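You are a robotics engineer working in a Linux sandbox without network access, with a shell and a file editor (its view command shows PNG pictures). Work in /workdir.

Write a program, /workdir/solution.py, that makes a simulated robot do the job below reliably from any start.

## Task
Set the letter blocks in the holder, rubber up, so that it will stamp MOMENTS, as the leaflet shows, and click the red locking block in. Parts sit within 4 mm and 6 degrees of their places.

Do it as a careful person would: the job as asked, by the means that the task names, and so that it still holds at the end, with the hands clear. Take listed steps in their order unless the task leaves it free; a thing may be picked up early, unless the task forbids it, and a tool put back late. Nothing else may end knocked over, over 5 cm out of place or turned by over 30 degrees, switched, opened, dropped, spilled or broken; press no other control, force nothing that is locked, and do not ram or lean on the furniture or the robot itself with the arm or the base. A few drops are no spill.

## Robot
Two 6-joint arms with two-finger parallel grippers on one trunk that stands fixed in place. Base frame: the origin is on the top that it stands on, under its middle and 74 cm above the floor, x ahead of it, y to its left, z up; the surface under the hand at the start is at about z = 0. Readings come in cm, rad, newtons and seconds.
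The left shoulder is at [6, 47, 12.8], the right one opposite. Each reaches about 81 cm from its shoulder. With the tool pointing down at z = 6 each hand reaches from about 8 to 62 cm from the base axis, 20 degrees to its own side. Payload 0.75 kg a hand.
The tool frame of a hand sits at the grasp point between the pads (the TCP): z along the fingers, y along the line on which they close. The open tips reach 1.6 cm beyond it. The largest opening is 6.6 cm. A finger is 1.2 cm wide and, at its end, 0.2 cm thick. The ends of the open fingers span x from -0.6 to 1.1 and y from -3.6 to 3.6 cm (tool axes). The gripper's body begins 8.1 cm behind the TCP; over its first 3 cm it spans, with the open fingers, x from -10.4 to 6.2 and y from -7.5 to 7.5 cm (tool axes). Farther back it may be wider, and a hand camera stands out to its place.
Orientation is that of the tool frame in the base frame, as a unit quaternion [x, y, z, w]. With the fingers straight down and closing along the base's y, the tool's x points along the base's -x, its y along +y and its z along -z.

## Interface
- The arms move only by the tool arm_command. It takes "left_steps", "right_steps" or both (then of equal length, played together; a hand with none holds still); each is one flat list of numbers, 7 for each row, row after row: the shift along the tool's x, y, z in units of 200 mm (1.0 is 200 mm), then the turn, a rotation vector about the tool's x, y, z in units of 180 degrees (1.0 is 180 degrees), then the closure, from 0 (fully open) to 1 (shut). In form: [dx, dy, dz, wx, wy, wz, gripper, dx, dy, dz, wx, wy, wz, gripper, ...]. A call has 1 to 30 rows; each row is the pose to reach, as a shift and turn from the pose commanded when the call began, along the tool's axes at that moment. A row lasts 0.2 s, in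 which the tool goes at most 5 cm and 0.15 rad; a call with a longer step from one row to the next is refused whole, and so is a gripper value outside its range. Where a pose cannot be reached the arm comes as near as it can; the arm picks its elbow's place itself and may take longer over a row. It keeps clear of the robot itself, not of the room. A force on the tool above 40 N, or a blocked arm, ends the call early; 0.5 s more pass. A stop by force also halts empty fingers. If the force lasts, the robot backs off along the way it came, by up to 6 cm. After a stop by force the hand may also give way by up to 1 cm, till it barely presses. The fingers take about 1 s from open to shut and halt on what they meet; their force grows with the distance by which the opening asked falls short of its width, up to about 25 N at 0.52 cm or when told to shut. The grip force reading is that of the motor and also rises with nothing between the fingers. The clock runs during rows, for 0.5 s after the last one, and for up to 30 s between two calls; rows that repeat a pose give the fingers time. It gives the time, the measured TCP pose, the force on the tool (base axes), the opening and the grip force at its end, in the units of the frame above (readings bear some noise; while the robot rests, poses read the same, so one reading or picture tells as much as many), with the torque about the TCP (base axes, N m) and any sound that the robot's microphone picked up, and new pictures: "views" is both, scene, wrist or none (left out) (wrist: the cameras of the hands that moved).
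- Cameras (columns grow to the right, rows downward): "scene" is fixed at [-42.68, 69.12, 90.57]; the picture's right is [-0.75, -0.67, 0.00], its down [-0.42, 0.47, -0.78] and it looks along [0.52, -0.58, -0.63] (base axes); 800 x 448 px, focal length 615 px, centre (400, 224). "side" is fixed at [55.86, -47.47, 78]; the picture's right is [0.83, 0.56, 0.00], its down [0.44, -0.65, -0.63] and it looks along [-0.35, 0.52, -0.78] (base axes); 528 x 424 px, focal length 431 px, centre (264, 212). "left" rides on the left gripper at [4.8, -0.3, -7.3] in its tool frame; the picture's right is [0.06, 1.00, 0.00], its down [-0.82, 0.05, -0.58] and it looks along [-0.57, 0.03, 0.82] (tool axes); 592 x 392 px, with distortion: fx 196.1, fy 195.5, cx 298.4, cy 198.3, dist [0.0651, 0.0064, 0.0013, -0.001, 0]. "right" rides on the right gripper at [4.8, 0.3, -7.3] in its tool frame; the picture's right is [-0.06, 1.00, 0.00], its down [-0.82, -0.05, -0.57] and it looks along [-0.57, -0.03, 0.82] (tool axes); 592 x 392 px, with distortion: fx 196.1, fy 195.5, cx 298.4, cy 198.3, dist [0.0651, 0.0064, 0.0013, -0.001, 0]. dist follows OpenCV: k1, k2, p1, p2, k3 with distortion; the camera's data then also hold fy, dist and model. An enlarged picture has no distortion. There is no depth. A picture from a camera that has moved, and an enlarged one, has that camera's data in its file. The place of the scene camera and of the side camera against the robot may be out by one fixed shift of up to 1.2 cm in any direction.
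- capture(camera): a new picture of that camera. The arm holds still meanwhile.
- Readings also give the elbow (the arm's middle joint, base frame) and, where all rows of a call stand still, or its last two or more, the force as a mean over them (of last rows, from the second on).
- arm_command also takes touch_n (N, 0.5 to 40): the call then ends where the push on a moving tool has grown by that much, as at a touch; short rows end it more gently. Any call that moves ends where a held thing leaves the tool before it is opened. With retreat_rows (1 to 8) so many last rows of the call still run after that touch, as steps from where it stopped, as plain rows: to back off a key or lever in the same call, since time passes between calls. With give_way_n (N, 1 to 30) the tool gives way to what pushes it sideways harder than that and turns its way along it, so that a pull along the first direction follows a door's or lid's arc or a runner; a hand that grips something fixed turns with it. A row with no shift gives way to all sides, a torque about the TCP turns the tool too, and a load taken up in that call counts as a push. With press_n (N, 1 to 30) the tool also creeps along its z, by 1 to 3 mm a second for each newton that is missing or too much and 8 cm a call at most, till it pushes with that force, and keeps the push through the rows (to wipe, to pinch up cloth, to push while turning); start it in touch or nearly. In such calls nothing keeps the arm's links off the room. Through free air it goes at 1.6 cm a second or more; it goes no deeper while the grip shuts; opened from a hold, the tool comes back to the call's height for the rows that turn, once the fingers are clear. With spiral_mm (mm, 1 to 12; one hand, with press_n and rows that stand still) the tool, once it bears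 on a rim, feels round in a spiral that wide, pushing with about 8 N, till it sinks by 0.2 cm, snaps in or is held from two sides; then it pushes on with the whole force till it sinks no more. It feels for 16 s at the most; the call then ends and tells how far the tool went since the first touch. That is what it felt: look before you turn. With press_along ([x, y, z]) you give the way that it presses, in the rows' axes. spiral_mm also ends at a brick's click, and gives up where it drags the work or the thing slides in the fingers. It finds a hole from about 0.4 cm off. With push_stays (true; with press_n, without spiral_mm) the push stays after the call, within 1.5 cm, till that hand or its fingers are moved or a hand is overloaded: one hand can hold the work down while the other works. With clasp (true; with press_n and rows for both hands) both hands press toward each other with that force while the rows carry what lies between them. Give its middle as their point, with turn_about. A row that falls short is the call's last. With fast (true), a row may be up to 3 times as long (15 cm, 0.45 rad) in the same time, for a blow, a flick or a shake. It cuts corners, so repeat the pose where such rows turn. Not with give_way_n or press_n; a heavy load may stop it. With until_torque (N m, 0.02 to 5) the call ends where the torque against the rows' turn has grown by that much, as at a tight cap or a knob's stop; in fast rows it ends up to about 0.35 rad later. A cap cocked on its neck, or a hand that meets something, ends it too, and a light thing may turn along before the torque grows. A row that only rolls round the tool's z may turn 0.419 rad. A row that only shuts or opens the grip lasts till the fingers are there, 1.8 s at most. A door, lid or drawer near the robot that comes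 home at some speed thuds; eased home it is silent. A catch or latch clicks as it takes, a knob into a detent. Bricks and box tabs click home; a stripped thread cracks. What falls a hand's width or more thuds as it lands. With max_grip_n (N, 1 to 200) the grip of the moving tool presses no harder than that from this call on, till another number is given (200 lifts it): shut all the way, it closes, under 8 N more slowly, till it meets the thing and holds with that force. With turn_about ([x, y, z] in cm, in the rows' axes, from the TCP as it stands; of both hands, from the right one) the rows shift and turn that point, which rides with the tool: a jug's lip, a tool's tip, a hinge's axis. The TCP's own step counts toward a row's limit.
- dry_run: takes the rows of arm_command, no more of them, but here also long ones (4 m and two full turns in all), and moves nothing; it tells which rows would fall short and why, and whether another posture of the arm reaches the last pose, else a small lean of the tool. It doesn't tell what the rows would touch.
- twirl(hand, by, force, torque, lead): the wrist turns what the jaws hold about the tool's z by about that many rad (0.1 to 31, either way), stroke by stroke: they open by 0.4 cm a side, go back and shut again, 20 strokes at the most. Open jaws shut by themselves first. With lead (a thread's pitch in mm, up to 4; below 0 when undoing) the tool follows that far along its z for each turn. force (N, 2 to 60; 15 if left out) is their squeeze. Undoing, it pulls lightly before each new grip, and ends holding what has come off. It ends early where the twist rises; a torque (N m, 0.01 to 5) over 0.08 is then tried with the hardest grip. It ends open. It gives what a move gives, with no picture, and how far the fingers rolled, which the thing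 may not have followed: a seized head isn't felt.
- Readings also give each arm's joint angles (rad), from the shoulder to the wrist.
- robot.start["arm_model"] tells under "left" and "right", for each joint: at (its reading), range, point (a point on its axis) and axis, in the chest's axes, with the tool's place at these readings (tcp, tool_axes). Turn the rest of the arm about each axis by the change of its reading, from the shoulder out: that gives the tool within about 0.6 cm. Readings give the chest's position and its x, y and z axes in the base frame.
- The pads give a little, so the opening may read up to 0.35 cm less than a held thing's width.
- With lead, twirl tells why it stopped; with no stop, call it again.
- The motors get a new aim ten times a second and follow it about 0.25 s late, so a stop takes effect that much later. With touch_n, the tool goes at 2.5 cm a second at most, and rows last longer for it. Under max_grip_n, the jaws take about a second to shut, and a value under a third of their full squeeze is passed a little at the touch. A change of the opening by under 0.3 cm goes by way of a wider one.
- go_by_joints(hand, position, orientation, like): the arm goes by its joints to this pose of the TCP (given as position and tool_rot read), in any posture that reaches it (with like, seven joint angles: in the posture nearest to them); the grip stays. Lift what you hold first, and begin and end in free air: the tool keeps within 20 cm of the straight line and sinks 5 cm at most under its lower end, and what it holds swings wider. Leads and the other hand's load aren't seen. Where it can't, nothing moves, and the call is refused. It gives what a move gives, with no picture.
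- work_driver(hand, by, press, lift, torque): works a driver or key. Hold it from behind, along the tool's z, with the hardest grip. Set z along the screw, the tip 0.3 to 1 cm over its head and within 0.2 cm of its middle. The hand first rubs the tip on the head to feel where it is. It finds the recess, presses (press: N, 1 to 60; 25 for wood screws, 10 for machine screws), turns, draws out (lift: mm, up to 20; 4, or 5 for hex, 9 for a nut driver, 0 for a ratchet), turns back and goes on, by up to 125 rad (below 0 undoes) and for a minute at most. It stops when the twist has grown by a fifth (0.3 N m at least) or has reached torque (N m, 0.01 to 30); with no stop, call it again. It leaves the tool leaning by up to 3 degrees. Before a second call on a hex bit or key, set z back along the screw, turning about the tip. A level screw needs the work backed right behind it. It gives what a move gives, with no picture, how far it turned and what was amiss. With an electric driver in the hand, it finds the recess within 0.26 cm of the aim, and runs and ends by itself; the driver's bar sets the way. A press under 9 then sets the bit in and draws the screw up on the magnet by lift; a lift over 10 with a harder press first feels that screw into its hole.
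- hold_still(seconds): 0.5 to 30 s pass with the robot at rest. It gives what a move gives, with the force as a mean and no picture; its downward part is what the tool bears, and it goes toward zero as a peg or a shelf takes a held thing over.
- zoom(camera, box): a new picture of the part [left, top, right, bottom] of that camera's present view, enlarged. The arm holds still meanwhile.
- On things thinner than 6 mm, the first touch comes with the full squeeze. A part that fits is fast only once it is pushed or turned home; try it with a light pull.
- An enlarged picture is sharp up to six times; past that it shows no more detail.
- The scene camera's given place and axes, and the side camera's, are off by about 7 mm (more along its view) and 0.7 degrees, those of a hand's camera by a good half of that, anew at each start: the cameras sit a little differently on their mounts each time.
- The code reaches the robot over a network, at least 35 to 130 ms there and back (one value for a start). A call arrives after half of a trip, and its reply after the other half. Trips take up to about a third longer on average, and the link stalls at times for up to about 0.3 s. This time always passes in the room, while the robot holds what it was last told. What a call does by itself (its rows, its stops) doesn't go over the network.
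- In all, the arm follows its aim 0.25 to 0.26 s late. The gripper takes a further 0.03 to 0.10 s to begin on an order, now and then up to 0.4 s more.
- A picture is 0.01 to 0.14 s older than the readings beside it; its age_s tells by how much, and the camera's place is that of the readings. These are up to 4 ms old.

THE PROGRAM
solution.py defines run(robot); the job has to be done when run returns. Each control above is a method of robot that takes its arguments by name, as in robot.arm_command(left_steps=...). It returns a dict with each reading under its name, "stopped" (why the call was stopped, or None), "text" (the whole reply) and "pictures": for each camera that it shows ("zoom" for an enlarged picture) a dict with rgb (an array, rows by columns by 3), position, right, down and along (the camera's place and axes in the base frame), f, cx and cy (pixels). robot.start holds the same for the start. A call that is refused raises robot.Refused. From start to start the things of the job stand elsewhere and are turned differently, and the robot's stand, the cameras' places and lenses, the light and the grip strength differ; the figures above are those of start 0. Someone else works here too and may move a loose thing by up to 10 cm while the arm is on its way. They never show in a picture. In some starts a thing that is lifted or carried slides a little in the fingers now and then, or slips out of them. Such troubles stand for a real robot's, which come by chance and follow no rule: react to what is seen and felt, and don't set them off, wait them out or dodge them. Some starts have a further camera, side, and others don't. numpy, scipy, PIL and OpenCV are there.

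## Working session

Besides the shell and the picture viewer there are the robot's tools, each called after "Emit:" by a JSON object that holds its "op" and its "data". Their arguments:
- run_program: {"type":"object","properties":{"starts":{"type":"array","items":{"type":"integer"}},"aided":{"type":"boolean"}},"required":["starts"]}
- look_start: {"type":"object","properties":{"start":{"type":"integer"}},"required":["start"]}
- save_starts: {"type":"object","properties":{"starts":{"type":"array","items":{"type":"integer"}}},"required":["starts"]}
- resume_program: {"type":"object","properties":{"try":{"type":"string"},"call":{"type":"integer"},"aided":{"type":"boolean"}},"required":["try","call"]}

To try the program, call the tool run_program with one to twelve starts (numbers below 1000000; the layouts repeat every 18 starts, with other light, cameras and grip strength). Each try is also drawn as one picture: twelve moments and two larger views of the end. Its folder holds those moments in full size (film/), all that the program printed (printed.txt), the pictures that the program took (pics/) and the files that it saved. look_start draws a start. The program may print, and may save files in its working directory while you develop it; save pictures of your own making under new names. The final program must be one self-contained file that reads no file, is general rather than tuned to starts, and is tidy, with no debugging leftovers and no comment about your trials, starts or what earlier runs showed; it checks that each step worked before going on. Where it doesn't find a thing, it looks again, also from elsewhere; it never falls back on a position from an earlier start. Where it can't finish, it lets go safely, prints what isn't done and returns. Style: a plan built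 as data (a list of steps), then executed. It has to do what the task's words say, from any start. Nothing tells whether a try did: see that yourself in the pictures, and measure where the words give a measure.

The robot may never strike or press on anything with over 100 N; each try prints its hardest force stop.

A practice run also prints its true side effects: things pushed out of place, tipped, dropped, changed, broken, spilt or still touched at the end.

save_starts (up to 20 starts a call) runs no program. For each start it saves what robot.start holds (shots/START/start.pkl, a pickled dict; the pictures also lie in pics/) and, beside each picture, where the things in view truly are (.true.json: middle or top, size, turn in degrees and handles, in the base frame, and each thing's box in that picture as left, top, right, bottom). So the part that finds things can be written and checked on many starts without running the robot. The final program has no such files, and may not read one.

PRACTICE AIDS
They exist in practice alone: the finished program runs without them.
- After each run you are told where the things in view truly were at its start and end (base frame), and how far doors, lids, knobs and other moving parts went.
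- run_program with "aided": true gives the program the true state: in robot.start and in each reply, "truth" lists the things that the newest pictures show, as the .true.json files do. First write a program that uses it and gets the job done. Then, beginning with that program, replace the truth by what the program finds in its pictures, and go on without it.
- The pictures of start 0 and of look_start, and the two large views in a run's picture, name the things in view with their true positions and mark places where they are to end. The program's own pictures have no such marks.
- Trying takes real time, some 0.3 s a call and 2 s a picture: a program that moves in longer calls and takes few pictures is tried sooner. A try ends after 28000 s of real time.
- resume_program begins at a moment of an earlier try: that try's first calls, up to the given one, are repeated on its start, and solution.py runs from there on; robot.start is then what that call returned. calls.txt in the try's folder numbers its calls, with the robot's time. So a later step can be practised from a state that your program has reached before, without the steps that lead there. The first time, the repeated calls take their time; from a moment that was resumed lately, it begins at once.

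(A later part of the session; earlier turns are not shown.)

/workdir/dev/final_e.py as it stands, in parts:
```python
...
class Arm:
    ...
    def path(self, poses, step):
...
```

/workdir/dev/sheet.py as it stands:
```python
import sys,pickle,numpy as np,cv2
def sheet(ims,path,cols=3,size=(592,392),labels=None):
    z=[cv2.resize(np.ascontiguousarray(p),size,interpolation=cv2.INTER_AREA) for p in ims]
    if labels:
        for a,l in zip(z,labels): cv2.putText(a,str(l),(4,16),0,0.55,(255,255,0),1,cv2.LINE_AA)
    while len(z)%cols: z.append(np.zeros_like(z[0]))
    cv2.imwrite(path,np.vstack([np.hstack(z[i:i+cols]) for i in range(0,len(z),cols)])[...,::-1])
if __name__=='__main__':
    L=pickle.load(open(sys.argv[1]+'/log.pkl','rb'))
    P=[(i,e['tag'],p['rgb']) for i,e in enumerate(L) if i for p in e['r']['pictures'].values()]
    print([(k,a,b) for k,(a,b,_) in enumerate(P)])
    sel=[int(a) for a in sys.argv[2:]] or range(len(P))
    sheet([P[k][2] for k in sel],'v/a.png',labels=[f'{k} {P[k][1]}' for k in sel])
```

Emit:
{"op": "run_program", "data": {"starts": [1062,1063,1064,1065,1066,1067,1068,1069,1070,1071,1072,1073]}}

```text
start 1062: the program ran to its end; ended at 571 s after 318 calls; force stops 0; side effects: none; picture: runs/059_start1062/film.png
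truly, at the start (base frame, cm): pink letter block middle [41.2, -10.0, 2.0], turned 141.0 degrees; yellow letter block middle [35.2, -8.0, 2.0], turned 76.0 degrees; pink letter block middle [23.0, 25.3, 2.0], turned -119.0 degrees; green letter block middle [35.7, -31.1, 2.0], turned 131.0 degrees; blue letter block middle [12.1, -8.0, 1.4], turned -3.0 degrees; orange letter block middle [38.2, -18.8, 2.0], turned -98.0 degrees; white letter block middle [31.3, 6.9, 2.0], turned 62.0 degrees; red locking block middle [45.3, -2.4, 1.3], turned 89.0 degrees; grey letter block middle [30.0, -21.0, 2.0], turned -78.0 degrees; purple letter block middle [36.0, 2.5, 2.0], turned -95.0 degrees; letter stamp holder middle [25.5, -1.0, 1.8], turned -90.0 degrees; blue project board middle [30.0, -1.0, 0.7], turned -90.0 degrees; title stamp leaflet middle [58.6, 3.5, 13.3], turned -91.0 degrees
truly, at the end (base frame, cm): pink letter block middle [25.4, -9.6, 3.2], turned -90.0 degrees; yellow letter block middle [25.4, -6.7, 3.2], turned 90.0 degrees; pink letter block middle [25.5, -3.8, 3.2], turned -90.0 degrees; green letter block middle [25.5, -1.0, 3.2], turned -90.0 degrees; blue letter block middle [25.4, 1.3, 3.2], turned -90.0 degrees; orange letter block middle [25.5, 3.8, 3.2], turned -90.0 degrees; white letter block middle [25.5, 6.0, 3.2], turned -90.0 degrees; red locking block middle [25.5, 8.2, 3.1], turned 90.0 degrees; grey letter block middle [30.0, -21.0, 2.0], turned -78.0 degrees; folded cream baby top middle [40.2, 73.6, 3.4], turned -89.0 degrees; folded blue baby top middle [40.4, 73.8, 1.4], turned -91.0 degrees; cream keepsake tray middle [40.2, 74.0, 1.3], turned -90.0 degrees; green twine spool middle [61.5, 54.0, 2.5], turned 90.0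 degrees; pink twine spool middle [62.5, -55.0, 2.5], turned 90.0 degrees
set M in slot 3: M is no longer where it was
Done: the row stamps MOMENTS and is locked.

start 1063: the program ran to its end; ended at 756 s after 375 calls; force stops 0; side effects: none; picture: runs/059_start1063/film.png
truly, at the start (base frame, cm): pink letter block middle [5.6, -24.3, 1.8], turned 178.0 degrees; yellow letter block middle [5.7, 16.6, 1.8], turned 88.0 degrees; pink letter block middle [22.0, 24.1, 2.0], turned -177.0 degrees; green letter block middle [24.7, -10.6, 2.0], turned 168.0 degrees; blue letter block middle [13.0, 30.6, 2.0], turned -77.0 degrees; orange letter block middle [21.9, -39.5, 1.4], turned -160.0 degrees; white letter block middle [12.8, -34.9, 1.6], turned 43.0 degrees; red locking block middle [35.7, 12.5, 1.0], turned 166.0 degrees; title stamp leaflet middle [48.0, -1.0, 13.3], turned -90.0 degrees; purple letter block middle [26.0, 2.5, 2.0], turned -95.0 degrees; grey letter block middle [20.0, -21.0, 2.0], turned -78.0 degrees; blue project board middle [20.0, -1.0, 0.7], turned -90.0 degrees; letter stamp holder middle [15.5, -1.0, 1.8], turned -90.0 degrees
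truly, at the end (base frame, cm): pink letter block middle [15.4, -9.8, 3.2], turned -90.0 degrees; yellow letter block middle [15.4, -6.8, 3.2], turned -90.0 degrees; pink letter block middle [15.4, -3.9, 3.2], turned -90.0 degrees; green letter block middle [15.4, -1.3, 3.2], turned -90.0 degrees; blue letter block middle [15.4, 1.3, 3.2], turned -90.0 degrees; orange letter block middle [15.4, 3.7, 3.2], turned -90.0 degrees; white letter block middle [15.4, 5.9, 3.2], turned -90.0 degrees; red locking block middle [15.4, 8.1, 3.1], turned 90.0 degrees; grey letter block middle [20.0, -21.0, 2.0], turned -78.0 degrees; green twine spool middle [51.5, 54.0, 2.5], turned 90.0 degrees; pink twine spool middle [52.5, -55.0, 2.5], turned 90.0 degrees; folded cream baby top middle [30.3, 73.6, 3.4], turned -89.0 degrees; folded blue baby top middle [30.4, 73.8, 1.4], turned -91.0 degrees; cream keepsake tray middle [30.2, 74.0, 1.3], turned -90.0 degrees
set M in slot 1: M is not in sight
Done: the row stamps MOMENTS and is locked.

start 1064: the program ran to its end; ended at 621 s after 346 calls; force stops 0; side effects: none; picture: runs/059_start1064/film.png
truly, at the start (base frame, cm): pink letter block middle [33.1, -34.8, 1.7], turned 167.0 degrees; yellow letter block middle [35.5, 25.2, 2.0], turned -73.0 degrees; pink letter block middle [29.9, 23.8, 2.0], turned -60.0 degrees; green letter block middle [33.4, -15.7, 2.0], turned -93.0 degrees; blue letter block middle [25.1, 18.3, 2.0], turned 39.0 degrees; orange letter block middle [44.3, 9.1, 1.8], turned 75.0 degrees; white letter block middle [19.7, -13.1, 2.0], turned 14.0 degrees; red locking block middle [14.0, -1.0, 1.3], turned -12.0 degrees; grey letter block middle [30.0, -21.0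, 2.0], turned -78.0 degrees; purple letter block middle [36.0, 2.5, 2.0], turned -95.0 degrees; letter stamp holder middle [25.5, -1.0, 1.8], turned -90.0 degrees; blue project board middle [30.0, -1.0, 0.7], turned -90.0 degrees; title stamp leaflet middle [58.0, -1.0, 13.3], turned -90.0 degrees
truly, at the end (base frame, cm): pink letter block middle [25.3, -9.6, 3.2], turned -90.0 degrees; yellow letter block middle [25.4, -6.7, 3.2], turned 90.0 degrees; pink letter block middle [25.4, -3.8, 3.2], turned -90.0 degrees; green letter block middle [25.4, -1.1, 3.2], turned -90.0 degrees; blue letter block middle [25.4, 1.5, 3.2], turned -90.0 degrees; orange letter block middle [25.4, 4.1, 3.2], turned -90.0 degrees; white letter block middle [25.4, 6.3, 3.2], turned -90.0 degrees; red locking block middle [25.4, 8.3, 3.1], turned -90.0 degrees; grey letter block middle [30.0, -21.0, 2.0], turned -78.0 degrees; folded cream baby top middle [40.2, 73.6, 3.4], turned -89.0 degrees; folded blue baby top middle [40.4, 73.8, 1.4], turned -91.0 degrees; cream keepsake tray middle [40.2, 74.0, 1.3], turned -90.0 degrees; green twine spool middle [61.5, 54.0, 2.5], turned 90.0 degrees; pink twine spool middle [62.5, -55.0, 2.5], turned 90.0 degrees
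set E in slot 4: E is not in sight
Done: the row stamps MOMENTS and is locked.

start 1065: the program ran to its end; ended at 536 s after 290 calls; force stops 0; side effects: none; picture: runs/059_start1065/film.png
truly, at the start (base frame, cm): pink letter block middle [18.2, -6.3, 2.0], turned -47.0 degrees; yellow letter block middle [10.7, 27.8, 1.4], turned -21.0 degrees; pink letter block middle [28.9, 27.6, 1.7], turned -44.0 degrees; green letter block middle [42.7, -21.0, 2.0], turned 61.0 degrees; blue letter block middle [15.1, 6.2, 1.7], turned -91.0 degrees; orange letter block middle [27.9, 9.9, 2.0], turned -106.0 degrees; white letter block middle [41.7, 11.9, 2.0], turned 167.0 degrees; red locking block middle [41.2, -1.6, 1.9], turned 116.0 degrees; purple letter block middle [36.0, -2.5, 2.0], turned -95.0 degrees; blue project board middle [30.0, -6.0, 0.7], turned -90.0 degrees; letter stamp holder middle [25.5, -6.0, 1.8], turned -90.0 degrees; title stamp leaflet middle [58.2, -5.2, 13.3], turned -89.0 degrees; grey letter block middle [30.0, -26.0, 2.0], turned -78.0 degrees; green twine spool middle [61.5, 49.0, 2.5], turned 90.0 degrees; folded cream baby top middle [40.3, 68.6, 3.4], turned -89.0 degrees
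truly, at the end (base frame, cm): pink letter block middle [25.4, -14.6, 3.2], turned -90.0 degrees; yellow letter block middle [25.4, -11.7, 3.2], turned 90.0 degrees; pink letter block middle [25.4, -8.8, 3.2], turned -90.0 degrees; green letter block middle [25.4, -6.1, 3.2], turned -90.0 degrees; blue letter block middle [25.4, -3.5, 3.2], turned 90.0 degrees; orange letter block middle [25.4, -1.1, 3.2], turned -90.0 degrees; white letter block middle [25.4, 1.1, 3.2], turned -90.0 degrees; red locking block middle [25.4, 3.3, 3.1], turned 90.0 degrees; grey letter block middle [30.0, -26.0, 2.0], turned -78.0 degrees; folded cream baby top middle [40.3, 68.6, 3.4], turned -89.0 degrees; folded blue baby top middle [40.4, 68.8, 1.4], turned -91.0 degrees; cream keepsake tray middle [40.2, 69.0, 1.3], turned -90.0 degrees; green twine spool middle [61.5, 49.0, 2.5], turned 90.0 degrees; letter stamp holder middle [25.4, -5.9, 1.8], turned -90.0 degrees; pink twine spool middle [62.5, -60.0, 2.5], turned 90.0 degrees; blue project board middle [30.0, -6.0, 0.7], turned -90.0 degrees
Done: the row stamps MOMENTS and is locked.

start 1066: the program ran to its end; ended at 658 s after 340 calls; force stops 0; side effects: none; picture: runs/059_start1066/film.png
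truly, at the start (base frame, cm): pink letter block middle [46.2, -11.6, 2.0], turned 106.0 degrees; yellow letter block middle [48.1, 1.2, 2.0], turned 162.0 degrees; pink letter block middle [20.6, 21.1, 1.8], turned -12.0 degrees; green letter block middle [47.6, -22.0, 2.0], turned -52.0 degrees; blue letter block middle [45.8, 19.8, 2.0], turned -80.0 degrees; orange letter block middle [46.1, 14.6, 2.0], turned 64.0 degrees; white letter block middle [15.9, -0.5, 1.4], turned 23.0 degrees; red locking block middle [35.7, 28.2, 1.0], turned -67.0 degrees; letter stamp holder middle [30.5, -6.0, 1.8], turned -90.0 degrees; blue project board middle [35.0, -6.0, 0.7], turned -90.0 degrees; purple letter block middle [41.0, -2.5, 2.0], turned -95.0 degrees; grey letter block middle [35.0, -26.0, 2.0], turned -78.0 degrees; title stamp leaflet middle [63.4, -7.4, 13.3], turned -91.0 degrees
truly, at the end (base frame, cm): pink letter block middle [30.5, -15.0, 3.2], turned -90.0 degrees; yellow letter block middle [30.5, -12.1, 3.2], turned 90.0 degrees; pink letter block middle [30.5, -9.2, 3.2], turned -90.0 degrees; green letter block middle [30.5, -6.5, 3.2], turned -90.0 degrees; blue letter block middle [30.5, -4.1, 3.2], turned -90.0 degrees; orange letter block middle [30.4, -1.6, 3.2], turned -90.0 degrees; white letter block middle [30.5, 0.6, 3.2], turned -90.0 degrees; red locking block middle [30.5, 2.9, 3.1], turned 90.0 degrees; grey letter block middle [35.1, -26.2, 2.0], turned -78.0 degrees; folded cream baby top middle [45.3, 68.6, 3.4], turned -89.0 degrees; folded blue baby top middle [45.4, 68.8, 1.4], turned -91.0 degrees; cream keepsake tray middle [45.2, 69.0, 1.3], turned -90.0 degrees; letter stamp holder middle [30.5, -6.3, 1.8], turned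 -90.0 degrees; blue project board middle [35.1, -6.2, 0.7], turned -90.0 degrees; green twine spool middle [66.5, 49.0, 2.5], turned 90.0 degrees
Done: the row stamps MOMENTS and is locked.

start 1067: the program ran to its end; ended at 600 s after 318 calls; force stops 0; side effects: none; picture: runs/059_start1067/film.png
truly, at the start (base frame, cm): pink letter block middle [6.6, 7.5, 2.0], turned -95.0 degrees; yellow letter block middle [8.8, -14.0, 2.0], turned -81.0 degrees; pink letter block middle [12.5, 29.6, 2.0], turned -34.0 degrees; green letter block middle [4.9, -9.5, 1.7], turned -163.0 degrees; blue letter block middle [8.7, -0.7, 2.0], turned 76.0 degrees; orange letter block middle [29.7, 20.5, 2.0], turned -78.0 degrees; white letter block middle [23.4, -29.8, 2.0], turned -86.0 degrees; red locking block middle [23.8, -6.5, 1.9], turned -158.0 degrees; title stamp leaflet middle [47.8, -0.8, 13.3], turned -88.0 degrees; purple letter block middle [26.0, 2.5, 2.0], turned -95.0 degrees; grey letter block middle [20.0, -21.0, 2.0], turned -78.0 degrees; blue project board middle [20.0, -1.0, 0.7], turned -90.0 degrees; letter stamp holder middle [15.5, -1.0, 1.8], turned -90.0 degrees
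truly, at the end (base frame, cm): pink letter block middle [15.4, -9.7, 3.2], turned -90.0 degrees; yellow letter block middle [15.4, -6.8, 3.2], turned 90.0 degrees; pink letter block middle [15.4, -3.9, 3.2], turned -90.0 degrees; green letter block middle [15.4, -1.2, 3.2], turned -90.0 degrees; blue letter block middle [15.4, 1.2, 3.2], turned 90.0 degrees; orange letter block middle [15.4, 3.6, 3.2], turned -91.0 degrees; white letter block middle [15.4, 5.8, 3.2], turned -91.0 degrees; red locking block middle [15.4, 8.2, 3.1], turned -90.0 degrees; grey letter block middle [20.0, -21.0, 2.0], turned -78.0 degrees; green twine spool middle [51.5, 54.0, 2.5], turned 90.0 degrees; pink twine spool middle [52.5, -55.0, 2.5], turned 90.0 degrees; folded cream baby top middle [30.2, 73.6, 3.4], turned -89.0 degrees; folded blue baby top middle [30.4, 73.8, 1.4], turned -91.0 degrees; cream keepsake tray middle [30.2, 74.0, 1.3], turned -90.0 degrees
Done: the row stamps MOMENTS and is locked.

start 1068: the program ran to its end; ended at 614 s after 337 calls; force stops 0; side effects: none; picture: runs/059_start1068/film.png
truly, at the start (base frame, cm): pink letter block middle [6.8, -6.7, 2.0], turned -8.0 degrees; yellow letter block middle [5.7, 7.0, 1.9], turned 138.0 degrees; pink letter block middle [34.6, 11.7, 1.8], turned 45.0 degrees; green letter block middle [31.1, -20.1, 2.0], turned -48.0 degrees; blue letter block middle [2.8, -19.9, 1.4], turned -151.0 degrees; orange letter block middle [29.0, -28.2, 2.0], turned 176.0 degrees; white letter block middle [19.2, -20.4, 2.0], turned 164.0 degrees; red locking block middle [29.9, -8.8, 1.9], turned -18.0 degrees; green twine spool middle [51.5, 49.0, 2.5], turned 90.0 degrees; folded cream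 baby top middle [30.3, 68.6, 3.4], turned -89.0 degrees; grey letter block middle [20.0, -26.0, 2.0], turned -78.0 degrees; folded blue baby top middle [30.4, 68.8, 1.4], turned -91.0 degrees; pink twine spool middle [52.5, -60.0, 2.5], turned 90.0 degrees; cream keepsake tray middle [30.2, 69.0, 1.3], turned -90.0 degrees; title stamp leaflet middle [48.2, -4.5, 13.3], turned -90.0 degrees
truly, at the end (base frame, cm): pink letter block middle [15.4, -14.9, 3.2], turned -90.0 degrees; yellow letter block middle [15.4, -12.0, 3.2], turned -90.0 degrees; pink letter block middle [15.4, -9.1, 3.2], turned -90.0 degrees; green letter block middle [15.3, -6.4, 3.2], turned -90.0 degrees; blue letter block middle [15.4, -3.9, 3.2], turned 90.0 degrees; orange letter block middle [15.3, -1.5, 3.2], turned -90.0 degrees; white letter block middle [15.4, 0.7, 3.2], turned -90.0 degrees; red locking block middle [15.4, 3.0, 3.1], turned 90.0 degrees; grey letter block middle [20.0, -26.1, 2.0], turned -78.0 degrees; folded cream baby top middle [30.3, 68.6, 3.4], turned -89.0 degrees; green twine spool middle [51.5, 49.0, 2.5], turned 90.0 degrees; folded blue baby top middle [30.4, 68.8, 1.4], turned -91.0 degrees; cream keepsake tray middle [30.2, 69.0, 1.3], turned -90.0 degrees; pink twine spool middle [52.5, -60.0, 2.5], turned 90.0 degrees; blue project board middle [20.0, -6.1, 0.7], turned -90.0 degrees; letter stamp holder middle [15.4, -6.2, 1.8], turned -90.0 degrees
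set E in slot 4: E is no longer where it was
Done: the row stamps MOMENTS and is locked.

start 1069: the program ran to its end; ended at 729 s after 389 calls; force stops 0; side effects: none; picture: runs/059_start1069/film.png
truly, at the start (base frame, cm): pink letter block middle [14.5, -17.4, 1.6], turned -111.0 degrees; yellow letter block middle [44.5, -16.0, 1.8], turned 96.0 degrees; pink letter block middle [9.8, 20.1, 1.4], turned 70.0 degrees; green letter block middle [42.9, 1.6, 2.0], turned -71.0 degrees; blue letter block middle [24.6, 25.5, 2.0], turned -26.0 degrees; orange letter block middle [44.2, -5.0, 1.9], turned -105.0 degrees; white letter block middle [30.3, -34.1, 1.8], turned -45.0 degrees; red locking block middle [20.4, 34.1, 1.0], turned -109.0 degrees; grey letter block middle [30.0, -21.0, 2.0], turned -78.0 degrees; purple letter block middle [36.0, 2.5, 2.0], turned -95.0 degrees; letter stamp holder middle [25.5, -1.0, 1.8], turned -90.0 degrees; blue project board middle [30.0, -1.0, 0.7], turned -90.0 degrees; title stamp leaflet middle [57.6, -0.8, 13.3], turned -89.0 degrees; pink twine spool middle [62.5, -55.0, 2.5], turned 90.0 degrees
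truly, at the end (base frame, cm): pink letter block middle [25.4, -9.8, 3.2], turned -90.0 degrees; yellow letter block middle [25.4, -6.9, 3.2], turned -90.0 degrees; pink letter block middle [25.4, -4.0, 3.2], turned -90.0 degrees; green letter block middle [25.4, -1.3, 3.2], turned -90.0 degrees; blue letter block middle [25.4, 1.1, 3.2], turned 89.0 degrees; orange letter block middle [25.4, 3.6, 3.2], turned -91.0 degrees; white letter block middle [25.4, 5.8, 3.2], turned -91.0 degrees; red locking block middle [25.4, 8.1, 3.1], turned -91.0 degrees; grey letter block middle [30.0, -21.0, 2.0], turned -78.0 degrees; folded cream baby top middle [40.3, 73.6, 3.4], turned -89.0 degrees; folded blue baby top middle [40.4, 73.8, 1.4], turned -91.0 degrees; cream keepsake tray middle [40.2, 74.0, 1.3], turned -90.0 degrees; green twine spool middle [61.5, 54.0, 2.5], turned 90.0 degrees; pink twine spool middle [62.5, -55.0, 2.5], turned 90.0 degrees
Done: the row stamps MOMENTS and is locked.

start 1070: the program ran to its end; ended at 549 s after 289 calls; force stops 0; side effects: none; picture: runs/059_start1070/film.png
truly, at the start (base frame, cm): pink letter block middle [32.7, -34.9, 1.7], turned -38.0 degrees; yellow letter block middle [31.3, 1.7, 2.0], turned -82.0 degrees; pink letter block middle [14.6, 9.6, 1.7], turned 66.0 degrees; green letter block middle [9.6, -27.3, 1.4], turned -150.0 degrees; blue letter block middle [24.0, 15.5, 2.0], turned -173.0 degrees; orange letter block middle [35.2, 25.1, 2.0], turned -71.0 degrees; white letter block middle [41.3, -8.0, 2.0], turned 99.0 degrees; red locking block middle [39.5, 8.7, 1.9], turned -70.0 degrees; purple letter block middle [36.0, 2.5, 2.0], turned -95.0 degrees; letter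 stamp holder middle [25.5, -1.0, 1.8], turned -90.0 degrees; blue project board middle [30.0, -1.0, 0.7], turned -90.0 degrees; grey letter block middle [30.0, -21.0, 2.0], turned -78.0 degrees; title stamp leaflet middle [58.2, -8.0, 13.3], turned -90.0 degrees
truly, at the end (base frame, cm): pink letter block middle [25.4, -9.7, 3.2], turned -90.0 degrees; yellow letter block middle [25.4, -6.8, 3.2], turned -90.0 degrees; pink letter block middle [25.4, -3.9, 3.2], turned -90.0 degrees; green letter block middle [25.4, -1.2, 3.2], turned -90.0 degrees; blue letter block middle [25.4, 1.2, 3.2], turned 90.0 degrees; orange letter block middle [25.4, 3.6, 3.2], turned -90.0 degrees; white letter block middle [25.4, 5.8, 3.2], turned -90.0 degrees; red locking block middle [25.4, 8.1, 3.1], turned -90.0 degrees; grey letter block middle [30.0, -21.0, 2.0], turned -78.0 degrees; folded cream baby top middle [40.2, 73.6, 3.4], turned -89.0 degrees; folded blue baby top middle [40.4, 73.8, 1.4], turned -91.0 degrees; cream keepsake tray middle [40.2, 74.0, 1.3], turned -90.0 degrees; green twine spool middle [61.5, 54.0, 2.5], turned 90.0 degrees; pink twine spool middle [62.5, -55.0, 2.5], turned 90.0 degrees
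Done: the row stamps MOMENTS and is locked.

start 1071: the program ran to its end; ended at 525 s after 278 calls; force stops 0; side effects: none; picture: runs/059_start1071/film.png
truly, at the start (base frame, cm): pink letter block middle [24.6, -36.7, 1.4], turned -96.0 degrees; yellow letter block middle [14.5, 29.4, 2.0], turned 8.0 degrees; pink letter block middle [26.8, 9.1, 2.0], turned 59.0 degrees; green letter block middle [39.7, -13.4, 1.8], turned 136.0 degrees; blue letter block middle [16.2, 37.5, 1.4], turned 140.0 degrees; orange letter block middle [36.0, -23.4, 2.0], turned 164.0 degrees; white letter block middle [28.6, 17.7, 2.0], turned 113.0 degrees; red locking block middle [17.7, 20.2, 1.9], turned -49.0 degrees; purple letter block middle [31.0, 2.5, 2.0], turned -95.0 degrees; title stamp leaflet middle [53.1, -4.8, 13.3], turned -89.0 degrees; blue project board middle [25.0, -1.0, 0.7], turned -90.0 degrees; letter stamp holder middle [20.5, -1.0, 1.8], turned -90.0 degrees; grey letter block middle [25.0, -21.0, 2.0], turned -78.0 degrees
truly, at the end (base frame, cm): pink letter block middle [20.4, -9.7, 3.2], turned -90.0 degrees; yellow letter block middle [20.4, -6.8, 3.2], turned 90.0 degrees; pink letter block middle [20.4, -3.9, 3.2], turned -90.0 degrees; green letter block middle [20.4, -1.1, 3.2], turned -90.0 degrees; blue letter block middle [20.3, 1.3, 3.2], turned -90.0 degrees; orange letter block middle [20.4, 3.9, 3.2], turned -90.0 degrees; white letter block middle [20.4, 6.1, 3.2], turned -90.0 degrees; red locking block middle [20.4, 8.1, 3.1], turned 90.0 degrees; grey letter block middle [25.0, -21.0, 2.0], turned -78.0 degrees; folded cream baby top middle [35.2, 73.6, 3.4], turned -89.0 degrees; green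 twine spool middle [56.5, 54.0, 2.5], turned 90.0 degrees; folded blue baby top middle [35.4, 73.8, 1.4], turned -91.0 degrees; cream keepsake tray middle [35.2, 74.0, 1.3], turned -90.0 degrees; pink twine spool middle [57.5, -55.0, 2.5], turned 90.0 degrees
Done: the row stamps MOMENTS and is locked.

start 1072: the program ran to its end; ended at 557 s after 284 calls; force stops 0; side effects: none; picture: runs/059_start1072/film.png
truly, at the start (base frame, cm): pink letter block middle [20.2, -5.9, 1.8], turned 6.0 degrees; yellow letter block middle [36.6, 6.0, 2.0], turned -146.0 degrees; pink letter block middle [28.1, 24.0, 2.0], turned 12.0 degrees; green letter block middle [46.1, -24.8, 2.0], turned -94.0 degrees; blue letter block middle [22.9, 4.1, 2.0], turned -89.0 degrees; orange letter block middle [45.5, -7.2, 2.0], turned 26.0 degrees; white letter block middle [30.5, 14.2, 2.0], turned -170.0 degrees; red locking block middle [47.7, 4.3, 1.9], turned 93.0 degrees; letter stamp holder middle [30.5, -6.0, 1.8], turned -90.0 degrees; blue project board middle [35.0, -6.0, 0.7], turned -90.0 degrees; purple letter block middle [41.0, -2.5, 2.0], turned -95.0 degrees; grey letter block middle [35.0, -26.0, 2.0], turned -78.0 degrees; green twine spool middle [66.5, 49.0, 2.5], turned 90.0 degrees; title stamp leaflet middle [62.9, -4.3, 13.3], turned -88.0 degrees; folded cream baby top middle [45.3, 68.6, 3.4], turned -89.0 degrees; folded blue baby top middle [45.4, 68.8, 1.4], turned -91.0 degrees
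truly, at the end (base frame, cm): pink letter block middle [30.4, -14.6, 3.2], turned -90.0 degrees; yellow letter block middle [30.4, -11.7, 3.2], turned -90.0 degrees; pink letter block middle [30.4, -8.8, 3.2], turned -90.0 degrees; green letter block middle [30.4, -6.0, 3.2], turned -90.0 degrees; blue letter block middle [30.4, -3.6, 3.2], turned -90.0 degrees; orange letter block middle [30.4, -1.1, 3.2], turned -90.0 degrees; white letter block middle [30.4, 1.1, 3.2], turned -90.0 degrees; red locking block middle [30.4, 3.2, 3.1], turned 90.0 degrees; grey letter block middle [35.0, -26.0, 2.0], turned -78.0 degrees; folded cream baby top middle [45.3, 68.6, 3.4], turned -89.0 degrees; folded blue baby top middle [45.4, 68.8, 1.4], turned -91.0 degrees; cream keepsake tray middle [45.2, 69.0, 1.3], turned -90.0 degrees; letter stamp holder middle [30.4, -5.9, 1.8], turned -90.0 degrees; green twine spool middle [66.5, 49.0, 2.5], turned 90.0 degrees; blue project board middle [35.0, -6.0, 0.7], turned -90.0 degrees
Done: the row stamps MOMENTS and is locked.

start 1073: the program ran to its end; ended at 726 s after 373 calls; force stops 0; side effects: none; picture: runs/059_start1073/film.png
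truly, at the start (base frame, cm): pink letter block middle [40.1, -16.6, 2.0], turned 51.0 degrees; yellow letter block middle [26.5, -21.5, 2.0], turned -174.0 degrees; pink letter block middle [18.0, 3.5, 2.0], turned 157.0 degrees; green letter block middle [7.6, -16.9, 1.4], turned 84.0 degrees; blue letter block middle [43.2, -4.6, 2.0], turned 63.0 degrees; orange letter block middle [25.7, 9.6, 2.0], turned 29.0 degrees; white letter block middle [15.4, -6.4, 1.8], turned 122.0 degrees; red locking block middle [18.3, 17.7, 1.9], turned 147.0 degrees; grey letter block middle [30.0, -26.0, 2.0], turned -78.0 degrees; purple letter block middle [36.0, -2.5, 2.0], turned -95.0 degrees; blue project board middle [30.0, -6.0, 0.7], turned -90.0 degrees; letter stamp holder middle [25.5, -6.0, 1.8], turned -90.0 degrees; title stamp leaflet middle [58.0, -6.0, 13.3], turned -90.0 degrees
truly, at the end (base frame, cm): pink letter block middle [25.4, -14.7, 3.2], turned -90.0 degrees; yellow letter block middle [25.4, -11.8, 3.2], turned 90.0 degrees; pink letter block middle [25.4, -8.9, 3.2], turned -90.0 degrees; green letter block middle [25.4, -6.1, 3.2], turned -89.0 degrees; blue letter block middle [25.4, -3.8, 3.2], turned 91.0 degrees; orange letter block middle [25.4, -1.3, 3.2], turned -89.0 degrees; white letter block middle [25.4, 0.9, 3.2], turned -89.0 degrees; red locking block middle [25.4, 3.1, 3.1], turned -90.0 degrees; grey letter block middle [30.0, -26.0, 2.0], turned -78.0 degrees; folded cream baby top middle [40.3, 68.6, 3.4], turned -89.0 degrees; folded blue baby top middle [40.4, 68.8, 1.4], turned -91.0 degrees; cream keepsake tray middle [40.2, 69.0, 1.3], turned -90.0 degrees; green twine spool middle [61.5, 49.0, 2.5], turned 90.0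 degrees; letter stamp holder middle [25.4, -6.0, 1.8], turned -90.0 degrees; pink twine spool middle [62.5, -60.0, 2.5], turned 90.0 degrees; blue project board middle [30.0, -6.0, 0.7], turned -90.0 degrees
set M in slot 3: M is no longer where it was
set E in slot 4: M has left its slot
Done: the row stamps MOMENTS and is locked.
```

```bash
cd /workdir; cmp solution.py dev/final_e.py && cmp solution.py runs/059_start1073/solution.py && echo "solution.py is the tried build"; cat runs/05[89]_*/printed.txt | sed 's/^[^:]*: //; s/: stopped in row.*held thing left the tool.*/: held thing left the tool/' | sort | uniq -c | sort -rn; python - <<'E'
import sys,glob,cv2
sys.path.insert(0,'/workdir/dev')
from sheet import sheet
F=[sorted(glob.glob(f'/workdir/runs/059_start{s}/pics/*_zoom.png'),key=lambda f:int(f.split('/')[-1].split('_')[0]))[-2] for s in range(1062,1074)]
sheet([cv2.imread(f)[...,::-1] for f in F],'/workdir/v/a.png',cols=4,size=(360,238),labels=[f.split('/')[-3][-4:] for f in F])
E
```

```text
solution.py is the tried build
     24 the row stamps MOMENTS and is locked.
      3 the right arm was stopped: held thing left the tool
      3 M is no longer where it was
      3 M has left its slot
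      2 M is not in sight
      1 the left arm can't reach a pose
      1 O has slid in the fingers
      1 M is not seen in its slot
      1 E is not in sight
      1 E is no longer where it was
```

View /workdir/v/a.png

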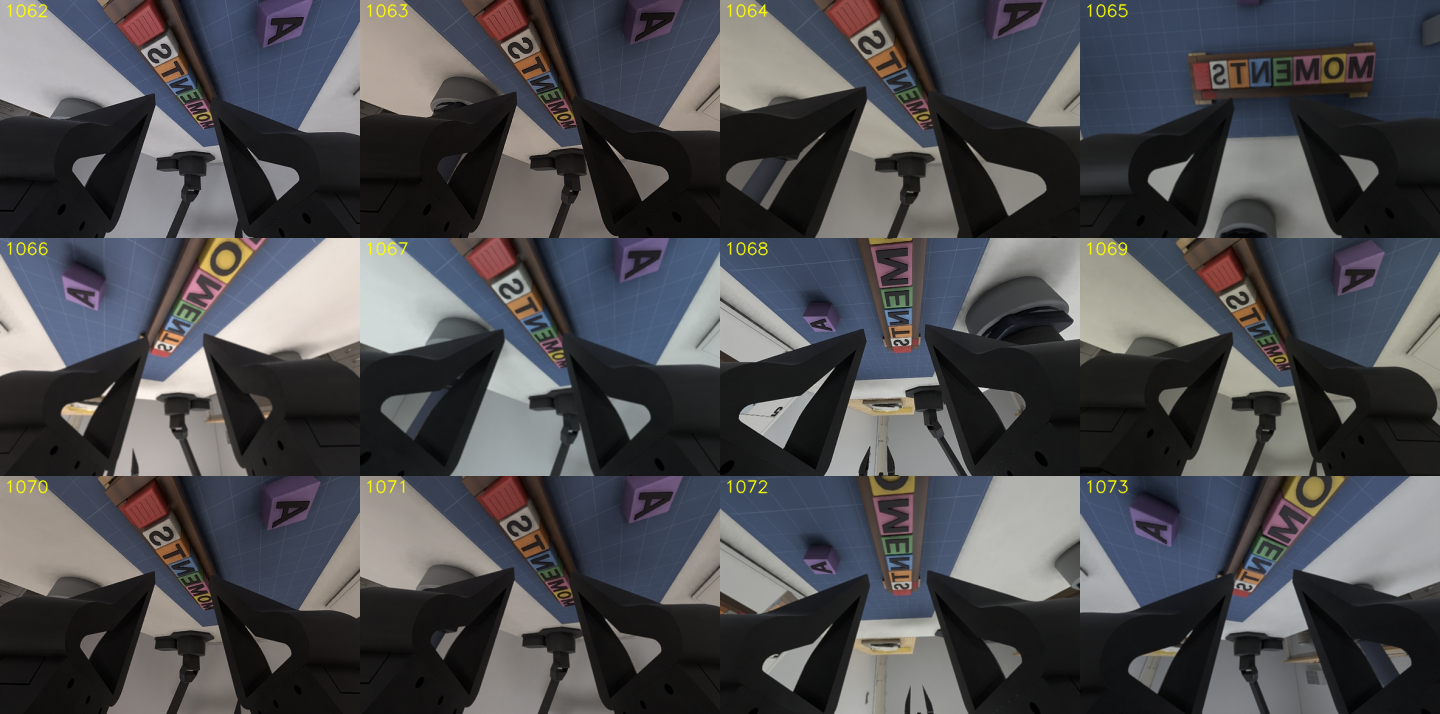

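```bash
cd /workdir && cmp solution.py dev/final_e.py && echo "identical to tried build" && python3 -m py_compile solution.py && echo compiles && wc -l solution.py && grep -nE "open\(|pickle|json|truth|imwrite|imread|np\.load|np\.save" solution.py; echo "grep done"
```

```text
identical to tried build
compiles
1857 solution.py
grep done
```

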